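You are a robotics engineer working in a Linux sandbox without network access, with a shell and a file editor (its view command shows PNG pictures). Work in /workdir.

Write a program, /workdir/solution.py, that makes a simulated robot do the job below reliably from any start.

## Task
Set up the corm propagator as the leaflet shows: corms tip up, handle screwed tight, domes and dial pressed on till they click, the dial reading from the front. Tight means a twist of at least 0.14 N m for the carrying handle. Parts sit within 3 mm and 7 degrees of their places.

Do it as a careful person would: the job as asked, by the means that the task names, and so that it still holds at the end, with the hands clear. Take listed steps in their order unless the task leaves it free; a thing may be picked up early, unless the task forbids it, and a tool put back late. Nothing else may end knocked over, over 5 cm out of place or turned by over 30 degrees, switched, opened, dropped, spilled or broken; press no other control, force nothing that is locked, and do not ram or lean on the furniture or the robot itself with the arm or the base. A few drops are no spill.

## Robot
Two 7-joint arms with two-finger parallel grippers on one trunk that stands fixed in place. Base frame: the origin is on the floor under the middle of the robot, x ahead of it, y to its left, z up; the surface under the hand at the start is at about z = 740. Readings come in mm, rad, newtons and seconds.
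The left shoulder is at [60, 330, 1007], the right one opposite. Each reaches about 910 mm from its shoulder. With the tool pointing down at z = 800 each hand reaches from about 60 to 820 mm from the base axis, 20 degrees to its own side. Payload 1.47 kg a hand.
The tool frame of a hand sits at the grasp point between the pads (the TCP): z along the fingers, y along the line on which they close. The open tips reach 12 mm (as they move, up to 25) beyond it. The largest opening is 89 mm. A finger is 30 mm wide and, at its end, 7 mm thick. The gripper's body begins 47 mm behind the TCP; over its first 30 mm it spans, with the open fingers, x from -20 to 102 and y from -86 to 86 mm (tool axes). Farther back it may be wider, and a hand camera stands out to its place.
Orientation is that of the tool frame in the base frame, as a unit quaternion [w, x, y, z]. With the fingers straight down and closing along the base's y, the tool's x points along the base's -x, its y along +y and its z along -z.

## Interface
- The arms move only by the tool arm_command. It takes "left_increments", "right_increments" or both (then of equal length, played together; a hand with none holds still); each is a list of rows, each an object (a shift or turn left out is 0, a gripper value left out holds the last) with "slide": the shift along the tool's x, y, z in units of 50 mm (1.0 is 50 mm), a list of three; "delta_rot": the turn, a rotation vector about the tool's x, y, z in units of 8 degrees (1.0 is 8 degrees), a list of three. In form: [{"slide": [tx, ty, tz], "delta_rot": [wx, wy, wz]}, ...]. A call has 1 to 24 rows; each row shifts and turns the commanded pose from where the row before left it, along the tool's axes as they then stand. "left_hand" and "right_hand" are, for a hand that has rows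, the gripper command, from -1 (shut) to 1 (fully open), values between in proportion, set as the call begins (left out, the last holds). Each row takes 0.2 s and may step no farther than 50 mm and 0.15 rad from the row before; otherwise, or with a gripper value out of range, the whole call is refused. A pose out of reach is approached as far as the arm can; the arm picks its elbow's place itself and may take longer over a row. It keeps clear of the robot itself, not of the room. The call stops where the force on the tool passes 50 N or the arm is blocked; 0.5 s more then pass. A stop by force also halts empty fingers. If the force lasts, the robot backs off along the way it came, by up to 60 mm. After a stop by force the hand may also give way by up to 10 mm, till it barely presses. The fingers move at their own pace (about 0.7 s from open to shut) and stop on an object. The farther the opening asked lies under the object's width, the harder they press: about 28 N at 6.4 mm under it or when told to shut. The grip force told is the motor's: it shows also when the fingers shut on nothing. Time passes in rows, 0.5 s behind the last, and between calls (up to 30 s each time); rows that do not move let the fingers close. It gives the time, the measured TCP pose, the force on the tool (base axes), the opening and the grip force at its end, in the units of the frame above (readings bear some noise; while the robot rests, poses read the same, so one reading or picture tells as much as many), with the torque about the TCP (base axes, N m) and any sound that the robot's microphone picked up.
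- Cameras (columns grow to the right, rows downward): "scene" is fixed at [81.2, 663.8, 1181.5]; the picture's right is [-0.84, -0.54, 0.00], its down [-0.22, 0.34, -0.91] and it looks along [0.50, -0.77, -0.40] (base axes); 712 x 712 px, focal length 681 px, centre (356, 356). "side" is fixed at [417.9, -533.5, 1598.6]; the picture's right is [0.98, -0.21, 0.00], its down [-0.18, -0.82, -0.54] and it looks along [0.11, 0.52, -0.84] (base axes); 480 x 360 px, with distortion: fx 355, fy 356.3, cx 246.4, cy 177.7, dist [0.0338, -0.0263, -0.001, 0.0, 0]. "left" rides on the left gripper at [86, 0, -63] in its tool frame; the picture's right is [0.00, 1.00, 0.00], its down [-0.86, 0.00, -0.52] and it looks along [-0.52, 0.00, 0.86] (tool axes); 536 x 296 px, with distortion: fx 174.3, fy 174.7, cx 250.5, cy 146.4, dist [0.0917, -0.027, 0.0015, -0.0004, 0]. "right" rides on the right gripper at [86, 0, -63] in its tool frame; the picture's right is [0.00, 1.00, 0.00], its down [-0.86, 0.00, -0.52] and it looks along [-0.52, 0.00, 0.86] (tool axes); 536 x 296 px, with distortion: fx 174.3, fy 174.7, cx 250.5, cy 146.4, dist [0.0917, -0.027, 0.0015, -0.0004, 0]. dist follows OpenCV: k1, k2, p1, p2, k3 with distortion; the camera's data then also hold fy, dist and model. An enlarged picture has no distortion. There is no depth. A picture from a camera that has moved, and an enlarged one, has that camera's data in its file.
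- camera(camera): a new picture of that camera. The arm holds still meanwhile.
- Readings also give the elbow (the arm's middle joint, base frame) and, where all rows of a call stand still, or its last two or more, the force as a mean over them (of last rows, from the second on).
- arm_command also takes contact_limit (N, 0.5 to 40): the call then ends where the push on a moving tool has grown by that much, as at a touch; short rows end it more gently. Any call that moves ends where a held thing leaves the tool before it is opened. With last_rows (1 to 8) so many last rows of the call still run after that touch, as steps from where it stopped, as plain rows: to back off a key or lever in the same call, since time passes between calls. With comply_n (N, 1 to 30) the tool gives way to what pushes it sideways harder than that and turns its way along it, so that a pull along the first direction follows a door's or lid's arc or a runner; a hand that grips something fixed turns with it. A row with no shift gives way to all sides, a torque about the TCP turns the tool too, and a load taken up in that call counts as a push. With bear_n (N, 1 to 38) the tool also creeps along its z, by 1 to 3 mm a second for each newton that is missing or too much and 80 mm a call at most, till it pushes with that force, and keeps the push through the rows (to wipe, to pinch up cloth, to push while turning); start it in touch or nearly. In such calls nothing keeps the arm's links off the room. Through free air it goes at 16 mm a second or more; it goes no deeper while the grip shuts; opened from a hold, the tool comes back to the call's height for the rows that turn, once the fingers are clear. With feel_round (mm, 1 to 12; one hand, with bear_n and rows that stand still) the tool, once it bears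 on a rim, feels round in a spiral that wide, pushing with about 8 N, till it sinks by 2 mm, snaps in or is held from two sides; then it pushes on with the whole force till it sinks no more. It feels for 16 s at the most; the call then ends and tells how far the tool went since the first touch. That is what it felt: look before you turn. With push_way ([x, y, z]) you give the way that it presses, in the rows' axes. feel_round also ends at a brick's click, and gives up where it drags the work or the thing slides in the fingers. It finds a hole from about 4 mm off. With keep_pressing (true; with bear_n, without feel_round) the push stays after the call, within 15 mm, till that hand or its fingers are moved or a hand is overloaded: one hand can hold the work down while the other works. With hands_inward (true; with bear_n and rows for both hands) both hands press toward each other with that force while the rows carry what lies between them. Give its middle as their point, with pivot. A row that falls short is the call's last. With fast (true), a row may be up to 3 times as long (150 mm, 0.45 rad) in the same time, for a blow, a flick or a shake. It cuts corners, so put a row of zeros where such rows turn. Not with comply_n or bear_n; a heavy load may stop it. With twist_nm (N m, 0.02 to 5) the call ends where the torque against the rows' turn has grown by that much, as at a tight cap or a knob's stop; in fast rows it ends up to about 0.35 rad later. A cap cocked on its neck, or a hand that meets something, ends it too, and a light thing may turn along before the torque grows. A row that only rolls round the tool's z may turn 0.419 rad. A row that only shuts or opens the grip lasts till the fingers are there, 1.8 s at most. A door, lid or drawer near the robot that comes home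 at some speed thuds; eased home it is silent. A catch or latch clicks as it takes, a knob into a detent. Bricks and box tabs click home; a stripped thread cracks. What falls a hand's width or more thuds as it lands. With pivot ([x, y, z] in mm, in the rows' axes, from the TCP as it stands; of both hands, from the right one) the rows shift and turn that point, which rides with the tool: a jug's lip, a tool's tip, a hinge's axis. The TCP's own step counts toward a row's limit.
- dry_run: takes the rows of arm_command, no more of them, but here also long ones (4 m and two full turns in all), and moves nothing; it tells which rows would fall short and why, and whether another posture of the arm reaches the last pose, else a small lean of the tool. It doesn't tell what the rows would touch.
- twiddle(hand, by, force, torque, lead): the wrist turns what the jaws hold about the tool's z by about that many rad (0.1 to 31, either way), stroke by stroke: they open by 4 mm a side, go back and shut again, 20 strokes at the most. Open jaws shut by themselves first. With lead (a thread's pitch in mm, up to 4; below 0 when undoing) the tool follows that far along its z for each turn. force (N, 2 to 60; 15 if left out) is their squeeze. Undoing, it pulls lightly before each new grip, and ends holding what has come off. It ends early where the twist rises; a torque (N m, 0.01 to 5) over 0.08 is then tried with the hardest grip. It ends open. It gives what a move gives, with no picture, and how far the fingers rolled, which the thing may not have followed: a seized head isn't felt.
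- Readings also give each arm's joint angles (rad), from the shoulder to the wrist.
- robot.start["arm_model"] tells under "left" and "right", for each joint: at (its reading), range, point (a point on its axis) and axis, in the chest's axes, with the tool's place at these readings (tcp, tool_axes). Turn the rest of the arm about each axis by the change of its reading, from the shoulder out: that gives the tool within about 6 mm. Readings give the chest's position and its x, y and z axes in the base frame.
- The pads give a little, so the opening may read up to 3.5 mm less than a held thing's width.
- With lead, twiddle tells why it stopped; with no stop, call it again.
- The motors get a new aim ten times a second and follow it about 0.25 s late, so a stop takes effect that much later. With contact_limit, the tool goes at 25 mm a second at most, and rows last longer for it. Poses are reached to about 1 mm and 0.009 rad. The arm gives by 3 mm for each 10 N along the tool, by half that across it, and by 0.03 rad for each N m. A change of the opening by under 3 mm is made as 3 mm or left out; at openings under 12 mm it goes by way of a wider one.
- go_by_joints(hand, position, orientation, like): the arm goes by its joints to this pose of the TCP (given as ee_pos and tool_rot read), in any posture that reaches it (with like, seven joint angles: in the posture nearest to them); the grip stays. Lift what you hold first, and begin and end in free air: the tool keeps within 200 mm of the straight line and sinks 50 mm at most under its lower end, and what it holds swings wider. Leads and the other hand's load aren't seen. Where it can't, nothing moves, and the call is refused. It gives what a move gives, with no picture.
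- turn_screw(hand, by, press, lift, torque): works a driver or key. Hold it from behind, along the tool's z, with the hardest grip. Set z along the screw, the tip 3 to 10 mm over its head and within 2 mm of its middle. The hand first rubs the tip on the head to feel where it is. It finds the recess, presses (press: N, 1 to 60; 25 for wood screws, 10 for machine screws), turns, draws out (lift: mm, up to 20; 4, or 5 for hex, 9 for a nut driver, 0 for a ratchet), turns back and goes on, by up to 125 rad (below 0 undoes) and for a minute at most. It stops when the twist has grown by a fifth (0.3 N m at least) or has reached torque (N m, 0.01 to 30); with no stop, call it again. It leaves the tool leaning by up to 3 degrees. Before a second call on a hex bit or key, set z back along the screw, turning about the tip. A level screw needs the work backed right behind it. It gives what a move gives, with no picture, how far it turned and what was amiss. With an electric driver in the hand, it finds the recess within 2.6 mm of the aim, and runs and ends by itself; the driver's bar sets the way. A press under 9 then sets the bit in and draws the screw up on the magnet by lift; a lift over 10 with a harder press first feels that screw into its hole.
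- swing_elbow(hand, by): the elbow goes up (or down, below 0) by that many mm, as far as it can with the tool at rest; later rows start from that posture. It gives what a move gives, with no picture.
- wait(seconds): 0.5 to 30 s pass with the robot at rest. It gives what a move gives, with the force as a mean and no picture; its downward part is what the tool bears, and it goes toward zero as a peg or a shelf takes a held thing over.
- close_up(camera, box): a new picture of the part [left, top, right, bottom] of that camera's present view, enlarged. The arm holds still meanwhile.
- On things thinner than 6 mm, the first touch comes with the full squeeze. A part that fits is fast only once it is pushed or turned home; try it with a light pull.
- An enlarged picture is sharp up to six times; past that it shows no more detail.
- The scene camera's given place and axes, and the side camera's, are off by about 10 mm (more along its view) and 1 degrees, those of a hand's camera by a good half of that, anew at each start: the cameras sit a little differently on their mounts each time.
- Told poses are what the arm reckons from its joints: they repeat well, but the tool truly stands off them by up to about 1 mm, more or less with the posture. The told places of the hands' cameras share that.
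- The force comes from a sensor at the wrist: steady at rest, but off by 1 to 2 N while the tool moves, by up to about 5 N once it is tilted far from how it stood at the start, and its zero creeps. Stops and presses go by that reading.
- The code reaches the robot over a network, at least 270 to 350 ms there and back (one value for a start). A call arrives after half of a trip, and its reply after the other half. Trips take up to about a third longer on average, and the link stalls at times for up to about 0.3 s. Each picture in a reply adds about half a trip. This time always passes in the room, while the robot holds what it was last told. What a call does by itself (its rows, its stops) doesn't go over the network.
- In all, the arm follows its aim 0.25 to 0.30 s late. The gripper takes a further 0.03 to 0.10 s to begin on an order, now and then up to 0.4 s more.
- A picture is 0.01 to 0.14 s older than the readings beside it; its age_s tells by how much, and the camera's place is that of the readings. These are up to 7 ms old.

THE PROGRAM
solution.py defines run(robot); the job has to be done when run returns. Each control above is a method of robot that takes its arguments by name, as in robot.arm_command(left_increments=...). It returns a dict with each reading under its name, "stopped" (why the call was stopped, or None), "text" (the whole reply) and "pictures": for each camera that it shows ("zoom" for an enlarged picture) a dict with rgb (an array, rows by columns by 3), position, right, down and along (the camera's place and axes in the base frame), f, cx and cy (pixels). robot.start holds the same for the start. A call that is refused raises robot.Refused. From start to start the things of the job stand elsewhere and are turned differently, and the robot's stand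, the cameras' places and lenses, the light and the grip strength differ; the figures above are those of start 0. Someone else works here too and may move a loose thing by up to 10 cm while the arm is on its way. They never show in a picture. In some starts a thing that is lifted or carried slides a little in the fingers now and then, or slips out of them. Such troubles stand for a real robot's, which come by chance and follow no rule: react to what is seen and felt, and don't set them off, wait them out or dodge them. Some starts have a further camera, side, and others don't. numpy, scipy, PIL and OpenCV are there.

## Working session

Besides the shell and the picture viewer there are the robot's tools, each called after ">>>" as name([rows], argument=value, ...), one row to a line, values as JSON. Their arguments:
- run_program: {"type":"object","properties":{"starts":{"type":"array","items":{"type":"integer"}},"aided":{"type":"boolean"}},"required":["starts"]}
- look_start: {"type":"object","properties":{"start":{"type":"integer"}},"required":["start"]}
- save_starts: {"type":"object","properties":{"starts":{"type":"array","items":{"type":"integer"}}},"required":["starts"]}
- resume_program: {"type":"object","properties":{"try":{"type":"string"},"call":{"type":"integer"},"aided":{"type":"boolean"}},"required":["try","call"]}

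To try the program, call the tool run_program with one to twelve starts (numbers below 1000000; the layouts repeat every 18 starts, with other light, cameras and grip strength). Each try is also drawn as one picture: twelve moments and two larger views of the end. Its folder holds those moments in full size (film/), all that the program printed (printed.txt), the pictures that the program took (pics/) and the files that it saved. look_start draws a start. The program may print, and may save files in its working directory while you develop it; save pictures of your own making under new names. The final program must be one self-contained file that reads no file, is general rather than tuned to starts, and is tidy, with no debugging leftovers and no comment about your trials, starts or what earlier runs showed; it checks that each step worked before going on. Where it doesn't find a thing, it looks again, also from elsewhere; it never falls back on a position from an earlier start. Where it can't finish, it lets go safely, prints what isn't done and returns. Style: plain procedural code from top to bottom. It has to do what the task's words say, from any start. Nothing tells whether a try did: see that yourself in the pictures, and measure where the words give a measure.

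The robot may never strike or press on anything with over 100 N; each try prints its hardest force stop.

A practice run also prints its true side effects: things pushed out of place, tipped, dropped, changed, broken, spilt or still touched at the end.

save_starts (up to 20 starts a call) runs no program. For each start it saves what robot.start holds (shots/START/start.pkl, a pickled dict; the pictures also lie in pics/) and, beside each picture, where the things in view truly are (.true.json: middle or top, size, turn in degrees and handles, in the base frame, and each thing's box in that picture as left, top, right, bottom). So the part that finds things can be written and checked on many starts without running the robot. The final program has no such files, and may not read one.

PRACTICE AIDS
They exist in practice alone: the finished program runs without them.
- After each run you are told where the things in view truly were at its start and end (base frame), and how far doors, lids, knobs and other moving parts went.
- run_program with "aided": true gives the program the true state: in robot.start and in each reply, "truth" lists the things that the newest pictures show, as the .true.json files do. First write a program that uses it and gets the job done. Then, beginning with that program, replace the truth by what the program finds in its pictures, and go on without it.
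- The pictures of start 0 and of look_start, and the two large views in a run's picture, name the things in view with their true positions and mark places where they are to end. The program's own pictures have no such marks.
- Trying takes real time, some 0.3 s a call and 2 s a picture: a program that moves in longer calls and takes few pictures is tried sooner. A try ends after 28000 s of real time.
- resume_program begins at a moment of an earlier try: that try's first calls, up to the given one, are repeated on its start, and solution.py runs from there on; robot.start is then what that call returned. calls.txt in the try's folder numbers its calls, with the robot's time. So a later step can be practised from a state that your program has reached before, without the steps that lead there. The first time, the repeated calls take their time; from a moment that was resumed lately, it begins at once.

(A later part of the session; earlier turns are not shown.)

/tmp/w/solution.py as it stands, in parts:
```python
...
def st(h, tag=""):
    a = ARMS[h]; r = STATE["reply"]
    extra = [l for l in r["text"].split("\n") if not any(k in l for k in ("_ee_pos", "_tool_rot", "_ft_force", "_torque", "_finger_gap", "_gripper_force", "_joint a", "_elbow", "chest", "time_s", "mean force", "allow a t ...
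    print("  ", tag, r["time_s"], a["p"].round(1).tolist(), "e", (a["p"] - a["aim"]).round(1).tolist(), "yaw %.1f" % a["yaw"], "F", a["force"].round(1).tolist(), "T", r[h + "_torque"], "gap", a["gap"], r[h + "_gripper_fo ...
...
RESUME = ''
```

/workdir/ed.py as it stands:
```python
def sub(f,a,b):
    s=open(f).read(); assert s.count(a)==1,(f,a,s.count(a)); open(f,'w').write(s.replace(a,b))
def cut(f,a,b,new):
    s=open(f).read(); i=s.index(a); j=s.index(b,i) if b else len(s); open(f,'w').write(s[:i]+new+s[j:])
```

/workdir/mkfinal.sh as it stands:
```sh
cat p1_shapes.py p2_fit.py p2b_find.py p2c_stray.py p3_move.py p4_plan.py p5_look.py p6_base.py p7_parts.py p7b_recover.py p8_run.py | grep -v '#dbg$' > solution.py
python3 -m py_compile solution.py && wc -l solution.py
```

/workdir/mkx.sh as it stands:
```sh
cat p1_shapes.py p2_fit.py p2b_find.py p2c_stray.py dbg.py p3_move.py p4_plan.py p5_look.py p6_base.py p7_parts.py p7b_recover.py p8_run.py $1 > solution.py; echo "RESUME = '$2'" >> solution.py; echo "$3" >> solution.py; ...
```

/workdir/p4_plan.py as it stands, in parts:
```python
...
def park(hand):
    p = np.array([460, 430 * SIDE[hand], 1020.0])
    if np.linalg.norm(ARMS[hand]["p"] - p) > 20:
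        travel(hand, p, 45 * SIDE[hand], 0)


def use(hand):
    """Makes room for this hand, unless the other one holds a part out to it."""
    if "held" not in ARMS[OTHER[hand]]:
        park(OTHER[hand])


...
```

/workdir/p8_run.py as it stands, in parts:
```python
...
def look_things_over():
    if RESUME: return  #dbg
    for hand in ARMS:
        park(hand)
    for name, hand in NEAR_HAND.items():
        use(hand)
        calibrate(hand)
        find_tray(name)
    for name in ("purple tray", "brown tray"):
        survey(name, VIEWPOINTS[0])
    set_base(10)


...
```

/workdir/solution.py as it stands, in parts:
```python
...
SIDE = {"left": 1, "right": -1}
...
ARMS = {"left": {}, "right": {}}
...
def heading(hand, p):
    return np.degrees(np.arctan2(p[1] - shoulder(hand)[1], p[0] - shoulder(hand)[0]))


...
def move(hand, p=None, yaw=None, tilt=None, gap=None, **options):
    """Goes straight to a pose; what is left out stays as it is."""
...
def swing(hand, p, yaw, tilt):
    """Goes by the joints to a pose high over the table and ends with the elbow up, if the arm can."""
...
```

```bash
cd /workdir && python3 - <<'E'
from ed import *
sub('p4_plan.py','''def use(hand):''','''def leave_start(hand):
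    """Parks a hand from wherever it starts. One that stands far out may be close to the furniture,
    so it is drawn straight in before the arm swings into its working posture."""
    arm = ARMS[hand]
    x, y, z = arm["aim"]
    if abs(y) > 330:
        p = np.array([x, 300 * SIDE[hand], z])
        move(hand, p, arm["yaw"] + heading(hand, p) - heading(hand, arm["aim"]), contact_limit=10)
        st(hand, "drawn in")  #dbg
    swing(hand, np.array([460, 280 * SIDE[hand], 1020.0]), 45 * SIDE[hand], 0)
    park(hand)


def use(hand):''')
sub('p8_run.py','''    if RESUME: return  #dbg
    for hand in ARMS:
        park(hand)
''','''    if RESUME: return  #dbg
    for hand in ARMS:
        leave_start(hand)
    if globals().get("STOP") == "start": raise RuntimeError("dev stop")  #dbg
''')
E
cat mkx.sh; sh mkx.sh x0.py "" 'STOP="start"'; grep -n "^RESUME\|^STOP" solution.py
```

```text
cat p1_shapes.py p2_fit.py p2b_find.py p2c_stray.py dbg.py p3_move.py p4_plan.py p5_look.py p6_base.py p7_parts.py p7b_recover.py p8_run.py $1 > solution.py; echo "RESUME = '$2'" >> solution.py; echo "$3" >> solution.py; python3 -m py_compile solution.py
2024:RESUME = ''
2025:STOP="start"
```

>>> run_program(starts=[120,3065,3017,2046,2029,3011])

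```text
start 120: the program ran to its end; ended at 26 s after 5 calls; force stops 0; side effects: none; picture: runs/076_start120/film.png
truly, at the start (base frame, mm): propagator base middle [656.0, 66.0, 756.0], turned -93.0 degrees; green cup middle [619.0, 422.0, 762.0], turned -84.0 degrees; dark corm middle [524.0, 445.0, 761.0], turned -84.0 degrees; black corm label middle [510.0, -135.0, 769.0], turned -90.0 degrees; green cup middle [628.0, 332.0, 762.0], turned -84.0 degrees; pale corm middle [529.0, 394.0, 761.0], turned -84.0 degrees; white corm label middle [553.0, -135.0, 769.0], turned -90.0 degrees; green cup middle [701.0, 430.0, 762.0], turned -84.0 degrees; dark corm middle [539.0, 290.0, 761.0], turned -84.0 degrees; black corm label middle [510.0, -200.0, 769.0], turned -90.0 degrees; green cup middle [708.0, 317.0, 762.0], turned 99.0 degrees; pale corm middle [534.0, 342.0, 761.0], turned -84.0 degrees; white corm label middle [553.0, -200.0, 769.0], turned -90.0 degrees; clear dome middle [627.0, -165.0, 770.0], turned -90.0 degrees; clear dome middle [627.0, -255.0, 770.0], turned -90.0 degrees; clear dome middle [710.0, -165.0, 770.0], turned -90.0 degrees
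truly, at the end (base frame, mm): propagator base middle [656.0, 66.0, 756.0], turned -93.0 degrees; green cup middle [619.0, 422.0, 762.0], turned -84.0 degrees; dark corm middle [524.0, 445.0, 761.0], turned -84.0 degrees; black corm label middle [510.0, -135.0, 769.0], turned -90.0 degrees; green cup middle [628.0, 332.0, 762.0], turned -84.0 degrees; pale corm middle [529.0, 394.0, 761.0], turned -84.0 degrees; white corm label middle [553.0, -135.0, 769.0], turned -90.0 degrees; green cup middle [701.0, 430.0, 762.0], turned -84.0 degrees; dark corm middle [539.0, 290.0, 761.0], turned -84.0 degrees; black corm label middle [510.0, -200.0, 769.0], turned -90.0 degrees; green cup middle [708.0, 317.0, 762.0], turned 99.0 degrees; pale corm middle [534.0, 342.0, 761.0], turned -84.0 degrees; white corm label middle [553.0, -200.0, 769.0], turned -90.0 degrees; clear dome middle [627.0, -165.0, 770.0], turned -90.0 degrees; clear dome middle [627.0, -255.0, 770.0], turned -90.0 degrees; clear dome middle [710.0, -165.0, 770.0], turned -90.0 degrees

start 3065: the program ran to its end; ended at 44 s after 7 calls; force stops 0; side effects: none; picture: runs/076_start3065/film.png
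truly, at the start (base frame, mm): propagator base middle [676.0, 135.0, 756.0], turned -84.0 degrees; green cup middle [677.0, 465.0, 762.0], turned -90.0 degrees; dark corm middle [585.0, 498.0, 761.0], turned -90.0 degrees; black corm label middle [560.0, -85.0, 769.0], turned -90.0 degrees; green cup middle [677.0, 375.0, 762.0], turned -90.0 degrees; pale corm middle [585.0, 446.0, 761.0], turned -90.0 degrees; white corm label middle [603.0, -85.0, 769.0], turned -90.0 degrees; green cup middle [760.0, 465.0, 762.0], turned -90.0 degrees; dark corm middle [585.0, 342.0, 761.0], turned -90.0 degrees; black corm label middle [560.0, -150.0, 769.0], turned -90.0 degrees; green cup middle [781.0, 325.0, 762.0], turned -28.0 degrees; pale corm middle [585.0, 394.0, 761.0], turned -90.0 degrees; white corm label middle [603.0, -150.0, 769.0], turned -90.0 degrees; clear dome middle [685.0, -103.0, 770.0], turned -77.0 degrees; clear dome middle [677.0, -205.0, 770.0], turned -90.0 degrees; clear dome middle [760.0, -115.0, 770.0], turned -90.0 degrees
truly, at the end (base frame, mm): propagator base middle [676.0, 135.0, 756.0], turned -84.0 degrees; green cup middle [677.0, 465.0, 762.0], turned -90.0 degrees; dark corm middle [585.0, 498.0, 761.0], turned -90.0 degrees; black corm label middle [560.0, -85.0, 769.0], turned -90.0 degrees; green cup middle [677.0, 375.0, 762.0], turned -90.0 degrees; pale corm middle [585.0, 446.0, 761.0], turned -90.0 degrees; white corm label middle [603.0, -85.0, 769.0], turned -90.0 degrees; green cup middle [760.0, 465.0, 762.0], turned -90.0 degrees; dark corm middle [585.0, 342.0, 761.0], turned -90.0 degrees; black corm label middle [560.0, -150.0, 769.0], turned -90.0 degrees; green cup middle [781.0, 325.0, 762.0], turned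 -28.0 degrees; pale corm middle [585.0, 394.0, 761.0], turned -90.0 degrees; white corm label middle [603.0, -150.0, 769.0], turned -90.0 degrees; clear dome middle [685.0, -103.0, 770.0], turned -77.0 degrees; clear dome middle [677.0, -205.0, 770.0], turned -90.0 degrees; clear dome middle [760.0, -115.0, 770.0], turned -90.0 degrees

start 3017: the program ran to its end; ended at 46 s after 7 calls; force stops 0; side effects: none; picture: runs/076_start3017/film.png
truly, at the start (base frame, mm): propagator base middle [722.0, 34.0, 756.0], turned -83.0 degrees; green cup middle [677.0, 365.0, 762.0], turned -90.0 degrees; dark corm middle [585.0, 398.0, 761.0], turned -90.0 degrees; black corm label middle [560.0, -185.0, 769.0], turned -90.0 degrees; green cup middle [677.0, 275.0, 762.0], turned -90.0 degrees; pale corm middle [585.0, 346.0, 761.0], turned -90.0 degrees; white corm label middle [603.0, -185.0, 769.0], turned -90.0 degrees; green cup middle [760.0, 365.0, 762.0], turned -90.0 degrees; dark corm middle [585.0, 242.0, 761.0], turned -90.0 degrees; black corm label middle [560.0, -250.0, 769.0], turned -90.0 degrees; green cup middle [746.0, 227.0, 762.0], turned -91.0 degrees; pale corm middle [585.0, 294.0, 761.0], turned -90.0 degrees; white corm label middle [603.0, -250.0, 769.0], turned -90.0 degrees; clear dome middle [677.0, -215.0, 770.0], turned -90.0 degrees; clear dome middle [677.0, -305.0, 770.0], turned -90.0 degrees; clear dome middle [760.0, -215.0, 770.0], turned -90.0 degrees
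truly, at the end (base frame, mm): propagator base middle [722.0, 34.0, 756.0], turned -83.0 degrees; green cup middle [677.0, 365.0, 762.0], turned -90.0 degrees; dark corm middle [585.0, 398.0, 761.0], turned -90.0 degrees; black corm label middle [560.0, -185.0, 769.0], turned -90.0 degrees; green cup middle [677.0, 275.0, 762.0], turned -90.0 degrees; pale corm middle [585.0, 346.0, 761.0], turned -90.0 degrees; white corm label middle [603.0, -185.0, 769.0], turned -90.0 degrees; green cup middle [760.0, 365.0, 762.0], turned -90.0 degrees; dark corm middle [585.0, 242.0, 761.0], turned -90.0 degrees; black corm label middle [560.0, -250.0, 769.0], turned -90.0 degrees; green cup middle [746.0, 227.0, 762.0], turned -91.0 degrees; pale corm middle [585.0, 294.0, 761.0], turned -90.0 degrees; white corm label middle [603.0, -250.0, 769.0], turned -90.0 degrees; clear dome middle [677.0, -215.0, 770.0], turned -90.0 degrees; clear dome middle [677.0, -305.0, 770.0], turned -90.0 degrees; clear dome middle [760.0, -215.0, 770.0], turned -90.0 degrees

start 2046: the program ran to its end; ended at 13 s after 6 calls; force stops 0; side effects: none; picture: runs/076_start2046/film.png
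truly, at the start (base frame, mm): propagator base middle [656.0, 66.0, 756.0], turned -93.0 degrees; green cup middle [619.0, 422.0, 762.0], turned -84.0 degrees; dark corm middle [524.0, 445.0, 761.0], turned -84.0 degrees; black corm label middle [510.0, -135.0, 769.0], turned -90.0 degrees; green cup middle [628.0, 332.0, 762.0], turned -84.0 degrees; pale corm middle [529.0, 394.0, 761.0], turned -84.0 degrees; white corm label middle [553.0, -135.0, 769.0], turned -90.0 degrees; green cup middle [701.0, 430.0, 762.0], turned -84.0 degrees; dark corm middle [539.0, 290.0, 761.0], turned -84.0 degrees; black corm label middle [510.0, -200.0, 769.0], turned -90.0 degrees; green cup middle [708.0, 317.0, 762.0], turned 99.0 degrees; pale corm middle [534.0, 342.0, 761.0], turned -84.0 degrees; white corm label middle [553.0, -200.0, 769.0], turned -90.0 degrees; clear dome middle [627.0, -165.0, 770.0], turned -90.0 degrees; clear dome middle [627.0, -255.0, 770.0], turned -90.0 degrees; clear dome middle [710.0, -165.0, 770.0], turned -90.0 degrees
truly, at the end (base frame, mm): propagator base middle [656.0, 66.0, 756.0], turned -93.0 degrees; green cup middle [619.0, 422.0, 762.0], turned -84.0 degrees; dark corm middle [524.0, 445.0, 761.0], turned -84.0 degrees; black corm label middle [510.0, -135.0, 769.0], turned -90.0 degrees; green cup middle [628.0, 332.0, 762.0], turned -84.0 degrees; pale corm middle [529.0, 394.0, 761.0], turned -84.0 degrees; white corm label middle [553.0, -135.0, 769.0], turned -90.0 degrees; green cup middle [701.0, 430.0, 762.0], turned -84.0 degrees; dark corm middle [539.0, 290.0, 761.0], turned -84.0 degrees; black corm label middle [510.0, -200.0, 769.0], turned -90.0 degrees; green cup middle [708.0, 317.0, 762.0], turned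 99.0 degrees; pale corm middle [534.0, 342.0, 761.0], turned -84.0 degrees; white corm label middle [553.0, -200.0, 769.0], turned -90.0 degrees; clear dome middle [627.0, -165.0, 770.0], turned -90.0 degrees; clear dome middle [627.0, -255.0, 770.0], turned -90.0 degrees; clear dome middle [710.0, -165.0, 770.0], turned -90.0 degrees

start 2029: the program ran to its end; ended at 11 s after 4 calls; force stops 0; side effects: none; picture: runs/076_start2029/film.png
truly, at the start (base frame, mm): propagator base middle [640.0, 84.0, 756.0], turned -98.0 degrees; green cup middle [626.0, 409.0, 762.0], turned -88.0 degrees; dark corm middle [533.0, 440.0, 761.0], turned -88.0 degrees; black corm label middle [510.0, -135.0, 769.0], turned -90.0 degrees; green cup middle [625.0, 296.0, 762.0], turned 114.0 degrees; pale corm middle [535.0, 388.0, 761.0], turned -88.0 degrees; white corm label middle [553.0, -135.0, 769.0], turned -90.0 degrees; green cup middle [709.0, 412.0, 762.0], turned -88.0 degrees; dark corm middle [538.0, 284.0, 761.0], turned -88.0 degrees; black corm label middle [510.0, -200.0, 769.0], turned -90.0 degrees; green cup middle [733.0, 338.0, 762.0], turned -112.0 degrees; pale corm middle [536.0, 336.0, 761.0], turned -88.0 degrees; white corm label middle [553.0, -200.0, 769.0], turned -90.0 degrees; clear dome middle [627.0, -165.0, 770.0], turned -90.0 degrees; clear dome middle [627.0, -255.0, 770.0], turned -90.0 degrees; clear dome middle [710.0, -165.0, 770.0], turned -90.0 degrees
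truly, at the end (base frame, mm): propagator base middle [640.0, 84.0, 756.0], turned -98.0 degrees; green cup middle [626.0, 409.0, 762.0], turned -88.0 degrees; dark corm middle [533.0, 440.0, 761.0], turned -88.0 degrees; black corm label middle [510.0, -135.0, 769.0], turned -90.0 degrees; green cup middle [625.0, 296.0, 762.0], turned 114.0 degrees; pale corm middle [535.0, 388.0, 761.0], turned -88.0 degrees; white corm label middle [553.0, -135.0, 769.0], turned -90.0 degrees; green cup middle [709.0, 412.0, 762.0], turned -88.0 degrees; dark corm middle [538.0, 284.0, 761.0], turned -88.0 degrees; black corm label middle [510.0, -200.0, 769.0], turned -90.0 degrees; green cup middle [733.0, 338.0, 762.0], turned -112.0 degrees; pale corm middle [536.0, 336.0, 761.0], turned -88.0 degrees; white corm label middle [553.0, -200.0, 769.0], turned -90.0 degrees; clear dome middle [627.0, -165.0, 770.0], turned -90.0 degrees; clear dome middle [627.0, -255.0, 770.0], turned -90.0 degrees; clear dome middle [710.0, -165.0, 770.0], turned -90.0 degrees

start 3011: the program ran to its end; ended at 27 s after 5 calls; force stops 0; side effects: none; picture: runs/076_start3011/film.png
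truly, at the start (base frame, mm): propagator base middle [676.0, 135.0, 756.0], turned -84.0 degrees; green cup middle [677.0, 465.0, 762.0], turned -90.0 degrees; dark corm middle [585.0, 498.0, 761.0], turned -90.0 degrees; black corm label middle [560.0, -85.0, 769.0], turned -90.0 degrees; green cup middle [677.0, 375.0, 762.0], turned -90.0 degrees; pale corm middle [585.0, 446.0, 761.0], turned -90.0 degrees; white corm label middle [603.0, -85.0, 769.0], turned -90.0 degrees; green cup middle [760.0, 465.0, 762.0], turned -90.0 degrees; dark corm middle [585.0, 342.0, 761.0], turned -90.0 degrees; black corm label middle [560.0, -150.0, 769.0], turned -90.0 degrees; green cup middle [781.0, 325.0, 762.0], turned -28.0 degrees; pale corm middle [585.0, 394.0, 761.0], turned -90.0 degrees; white corm label middle [603.0, -150.0, 769.0], turned -90.0 degrees; clear dome middle [685.0, -103.0, 770.0], turned -77.0 degrees; clear dome middle [677.0, -205.0, 770.0], turned -90.0 degrees; clear dome middle [760.0, -115.0, 770.0], turned -90.0 degrees
truly, at the end (base frame, mm): propagator base middle [676.0, 135.0, 756.0], turned -84.0 degrees; green cup middle [677.0, 465.0, 762.0], turned -90.0 degrees; dark corm middle [585.0, 498.0, 761.0], turned -90.0 degrees; black corm label middle [560.0, -85.0, 769.0], turned -90.0 degrees; green cup middle [677.0, 375.0, 762.0], turned -90.0 degrees; pale corm middle [585.0, 446.0, 761.0], turned -90.0 degrees; white corm label middle [603.0, -85.0, 769.0], turned -90.0 degrees; green cup middle [760.0, 465.0, 762.0], turned -90.0 degrees; dark corm middle [585.0, 342.0, 761.0], turned -90.0 degrees; black corm label middle [560.0, -150.0, 769.0], turned -90.0 degrees; green cup middle [781.0, 325.0, 762.0], turned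 -28.0 degrees; pale corm middle [585.0, 394.0, 761.0], turned -90.0 degrees; white corm label middle [603.0, -150.0, 769.0], turned -90.0 degrees; clear dome middle [685.0, -103.0, 770.0], turned -77.0 degrees; clear dome middle [677.0, -205.0, 770.0], turned -90.0 degrees; clear dome middle [760.0, -115.0, 770.0], turned -90.0 degrees
```

```bash
cd /workdir && for d in runs/076_*; do echo $d; cut -c1-210 $d/log.txt | grep -v "^Not done\|^Stopped"; grep -v "\[\]$" $d/trace.txt | cut -c1-60,300-; done
```

```text
runs/076_start120
   swing [-0.1  0.2  0.1] 2.3 [459.9, 280.2, 1020.1] e [0.0, 0.0, 0.0] yaw 45.0 F [0.0, 0.1, 0.2] T [-0.01, 0.01, 0.01] gap 88.9 0.1 j3,7 -0.009 -2.229  []
   travel 5.2 [460.7, 430.0, 1020.2] e [0.7, 0.0, 0.1] yaw 45.0 F [-0.2, -0.1, 0.1] T [0.02, -0.03, 0.0] gap 88.9 0.1 j3,7 -0.23 -2.553  []
   drawn in 17.7 [373.7, -299.8, 1080.7] e [-0.5, 0.2, 0.1] yaw -316.0 F [-0.1, -0.4, 0.1] T [0.05, -0.03, -0.01] gap 88.9 0.2 j3,7 -2.393 1.484  []
   swing [-0.1 -0.4  0.1] 22.9 [459.9, -280.4, 1020.1] e [0.0, 0.0, 0.0] yaw -45.0 F [-0.2, 0.3, 0.1] T [-0.06, -0.04, 0.0] gap 88.9 0.0 j3,7 -0.012 -2.231  []
   travel 25.9 [460.0, -429.4, 1020.4] e [0.0, 0.6, 0.3] yaw -45.0 F [0.1, 0.1, -0.1] T [-0.02, 0.02, 0.0] gap 88.9 0.0 j3,7 -0.232 -2.553  []
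runs/076_start2029
   swing [-0.4  0.2  0. ] 3.2 [459.6, 280.2, 1020.0] e [0.0, 0.0, 0.0] yaw 44.8 F [0.3, -0.1, 0.3] T [0.02, 0.04, -0.01] gap 88.7 0.0 j3,7 -0.012 -2.232  []
   travel 6.2 [459.7, 429.7, 1019.8] e [-0.3, -0.3, -0.2] yaw 45.0 F [0.1, -0.3, -0.2] T [0.05, 0.01, 0.0] gap 88.7 0.1 j3,7 -0.232 -2.55  []
   swing [-0.2 -0.3  0. ] 8.2 [459.8, -280.3, 1020.0] e [0.0, 0.0, 0.0] yaw -45.2 F [0.3, 0.2, -0.4] T [-0.04, 0.04, 0.0] gap 88.7 0.0 j3,7 -0.014 -2.225  []
   travel 11.1 [460.5, -429.9, 1020.0] e [0.5, 0.1, 0.0] yaw -45.0 F [-0.4, 0.0, -0.2] T [0.0, -0.06, 0.0] gap 88.7 0.1 j3,7 -0.234 -2.552  []
runs/076_start2046
   swing [ 0.1  0.4 -0.7] 1.5 [460.1, 280.4, 1019.3] e [0.0, 0.0, 0.0] yaw 45.0 F [-0.2, -0.1, 0.0] T [0.02, -0.03, 0.01] gap 88.8 0.0 j3,7 -0.005 -2.232  []
   travel 3.0 [460.3, 279.9, 1020.8] e [0.2, -0.5, 0.8] yaw 45.0 F [-0.4, 0.0, 0.2] T [0.0, -0.06, 0.0] gap 88.8 0.0 j3,7 -0.007 -2.234  []
   travel 5.8 [459.5, 429.3, 1020.8] e [-0.5, -0.7, 0.8] yaw 45.0 F [-0.1, -0.1, 0.0] T [0.01, -0.03, 0.0] gap 88.8 0.1 j3,7 -0.225 -2.557  []
   swing [-0.2  0.  -0.6] 8.5 [459.8, -280.0, 1019.4] e [0.0, 0.0, 0.0] yaw -44.8 F [-0.2, -0.5, 0.2] T [0.07, -0.03, 0.0] gap 88.8 0.1 j3,7 -0.003 -2.231  []
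   travel 10.0 [460.1, -280.1, 1020.6] e [0.3, -0.1, 0.6] yaw -44.8 F [0.0, -0.2, -0.2] T [0.03, -0.01, 0.01] gap 88.8 0.1 j3,7 -0.003 -2.232  []
   travel 12.8 [459.4, -430.8, 1020.0] e [-0.6, -0.8, 0.0] yaw -45.0 F [-0.1, 0.2, -0.3] T [-0.03, -0.01, 0.0] gap 88.8 0.2 j3,7 -0.225 -2.555  []
runs/076_start3011
   swing [0.2 0.1 0.1] 6.5 [460.2, 280.1, 1020.1] e [0.0, 0.0, 0.0] yaw 45.0 F [0.1, 0.0, -0.3] T [0.0, 0.02, 0.01] gap 88.8 0.2 j3,7 0.017 -2.239  []
   travel 9.3 [459.0, 430.3, 1020.6] e [-1.0, 0.3, 0.5] yaw 45.0 F [0.1, -0.1, -0.1] T [0.02, 0.02, 0.0] gap 88.8 0.1 j3,7 -0.199 -2.553  []
   drawn in 18.3 [303.2, -300.5, 1058.1] e [-0.8, -0.5, 0.0] yaw -319.1 F [0.0, -0.1, 0.1] T [0.02, 0.0, 0.0] gap 88.8 0.1 j3,7 0.506 2.0  []
   swing [ 0.  -0.2  0.4] 24.1 [460.0, -280.2, 1020.4] e [0.0, 0.0, 0.0] yaw -45.0 F [0.0, -0.1, 0.3] T [0.0, 0.0, 0.0] gap 88.8 0.0 j3,7 0.0 -2.232  []
   travel 27.0 [460.1, -429.6, 1019.5] e [0.1, 0.4, -0.9] yaw -45.0 F [-0.2, 0.3, -0.2] T [-0.05, -0.02, 0.0] gap 88.8 0.2 j3,7 -0.22 -2.555  []
runs/076_start3017
   drawn in 13.3 [351.0, 299.6, 1022.2] e [0.1, -0.4, -0.1] yaw 310.7 F [0.1, 0.1, 0.0] T [-0.01, 0.01, 0.0] gap 88.7 0.0 j3,7 0.41 2.101  []
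   swing [-0.1  0.  -0.8] 19.2 [459.9, 280.0, 1019.2] e [0.0, 0.0, 0.0] yaw 44.8 F [-0.1, -0.1, -0.3] T [0.01, -0.02, 0.0] gap 88.7 0.0 j3,7 -0.044 -2.225  []
   travel 20.8 [459.9, 279.9, 1020.5] e [0.0, -0.1, 0.5] yaw 44.8 F [-0.1, 0.0, -0.1] T [0.01, -0.01, 0.0] gap 88.7 0.1 j3,7 -0.044 -2.225  []
   travel 23.7 [459.4, 429.9, 1021.1] e [-0.6, -0.1, 1.1] yaw 45.0 F [-0.1, -0.1, 0.0] T [0.01, -0.01, -0.01] gap 88.7 0.0 j3,7 -0.264 -2.543  []
   drawn in 37.0 [355.0, -300.0, 1040.0] e [0.0, 0.0, -0.4] yaw -311.5 F [0.2, -0.1, 0.0] T [0.03, 0.02, 0.0] gap 88.7 0.1 j3,7 0.253 2.236  []
   swing [-0.1  0.2 -0.3] 43.1 [459.9, -279.8, 1019.7] e [0.0, 0.0, 0.0] yaw -45.1 F [-0.2, 0.2, -0.3] T [-0.04, -0.04, 0.01] gap 88.7 0.1 j3,7 -0.03 -2.224  []
   travel 46.0 [460.4, -430.7, 1020.1] e [0.4, -0.7, 0.1] yaw -45.0 F [0.1, 0.1, 0.0] T [-0.01, 0.01, 0.0] gap 88.7 0.1 j3,7 -0.248 -2.553  []
runs/076_start3065
   drawn in 15.0 [306.3, 300.2, 1058.5] e [0.1, 0.2, -0.6] yaw 301.0 F [0.2, 0.3, 0.0] T [-0.04, 0.04, 0.0] gap 88.8 0.1 j3,7 0.276 1.979  []
   swing [-0.3  0.2 -0.9] 20.9 [459.7, 280.2, 1019.1] e [0.0, 0.0, 0.0] yaw 45.0 F [0.4, 0.3, -0.3] T [-0.03, 0.06, 0.0] gap 88.8 0.0 j3,7 -0.033 -2.224  []
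   travel 22.4 [460.1, 279.6, 1021.2] e [0.4, -0.6, 1.2] yaw 45.0 F [0.1, 0.1, 0.1] T [-0.01, 0.01, -0.01] gap 88.8 0.0 j3,7 -0.033 -2.222  []
   travel 25.4 [460.7, 429.8, 1020.5] e [0.7, -0.2, 0.5] yaw 45.0 F [0.1, 0.3, -0.3] T [-0.03, 0.01, 0.0] gap 88.8 0.1 j3,7 -0.251 -2.548  []
   drawn in 34.5 [303.4, -299.2, 1024.2] e [-0.4, 0.8, 0.0] yaw -319.0 F [0.0, 0.1, 0.0] T [-0.04, 0.0, -0.01] gap 88.8 0.0 j3,7 0.421 2.157  []
   swing [ 0.3  0.3 -0.3] 40.5 [460.3, -279.7, 1019.7] e [0.0, 0.0, 0.0] yaw -45.0 F [0.2, 0.4, 0.1] T [-0.06, 0.03, -0.01] gap 88.8 0.0 j3,7 -0.035 -2.218  []
   travel 43.5 [459.8, -431.0, 1019.9] e [-0.2, -1.0, -0.1] yaw -45.0 F [0.1, 0.4, 0.0] T [-0.07, 0.01, 0.0] gap 88.8 0.1 j3,7 -0.258 -2.55  []
```

```bash
cd /workdir && sh mkfinal.sh && awk 'length>125' solution.py; grep -n -E "dbg|show\(|[^o]st\(hand|pickle|open\(|RESUME|STOP|checkpoint|true\(|fmt\(" solution.py; cp solution.py final_077.py; mkdir -p bak9; cp p*_*.py bak9/; diff final_064.py final_077.py
```

```text
1893 solution.py
951a952,963
> def leave_start(hand):
>     """Parks a hand from wherever it starts. One that stands far out may be close to the furniture,
>     so it is drawn straight in before the arm swings into its working posture."""
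>     arm = ARMS[hand]
>     x, y, z = arm["aim"]
>     if abs(y) > 330:
>         p = np.array([x, 300 * SIDE[hand], z])
>         move(hand, p, arm["yaw"] + heading(hand, p) - heading(hand, arm["aim"]), contact_limit=10)
>     swing(hand, np.array([460, 280 * SIDE[hand], 1020.0]), 45 * SIDE[hand], 0)
>     park(hand)
> 
> 
1827c1839
<         park(hand)
---
>         leave_start(hand)
```

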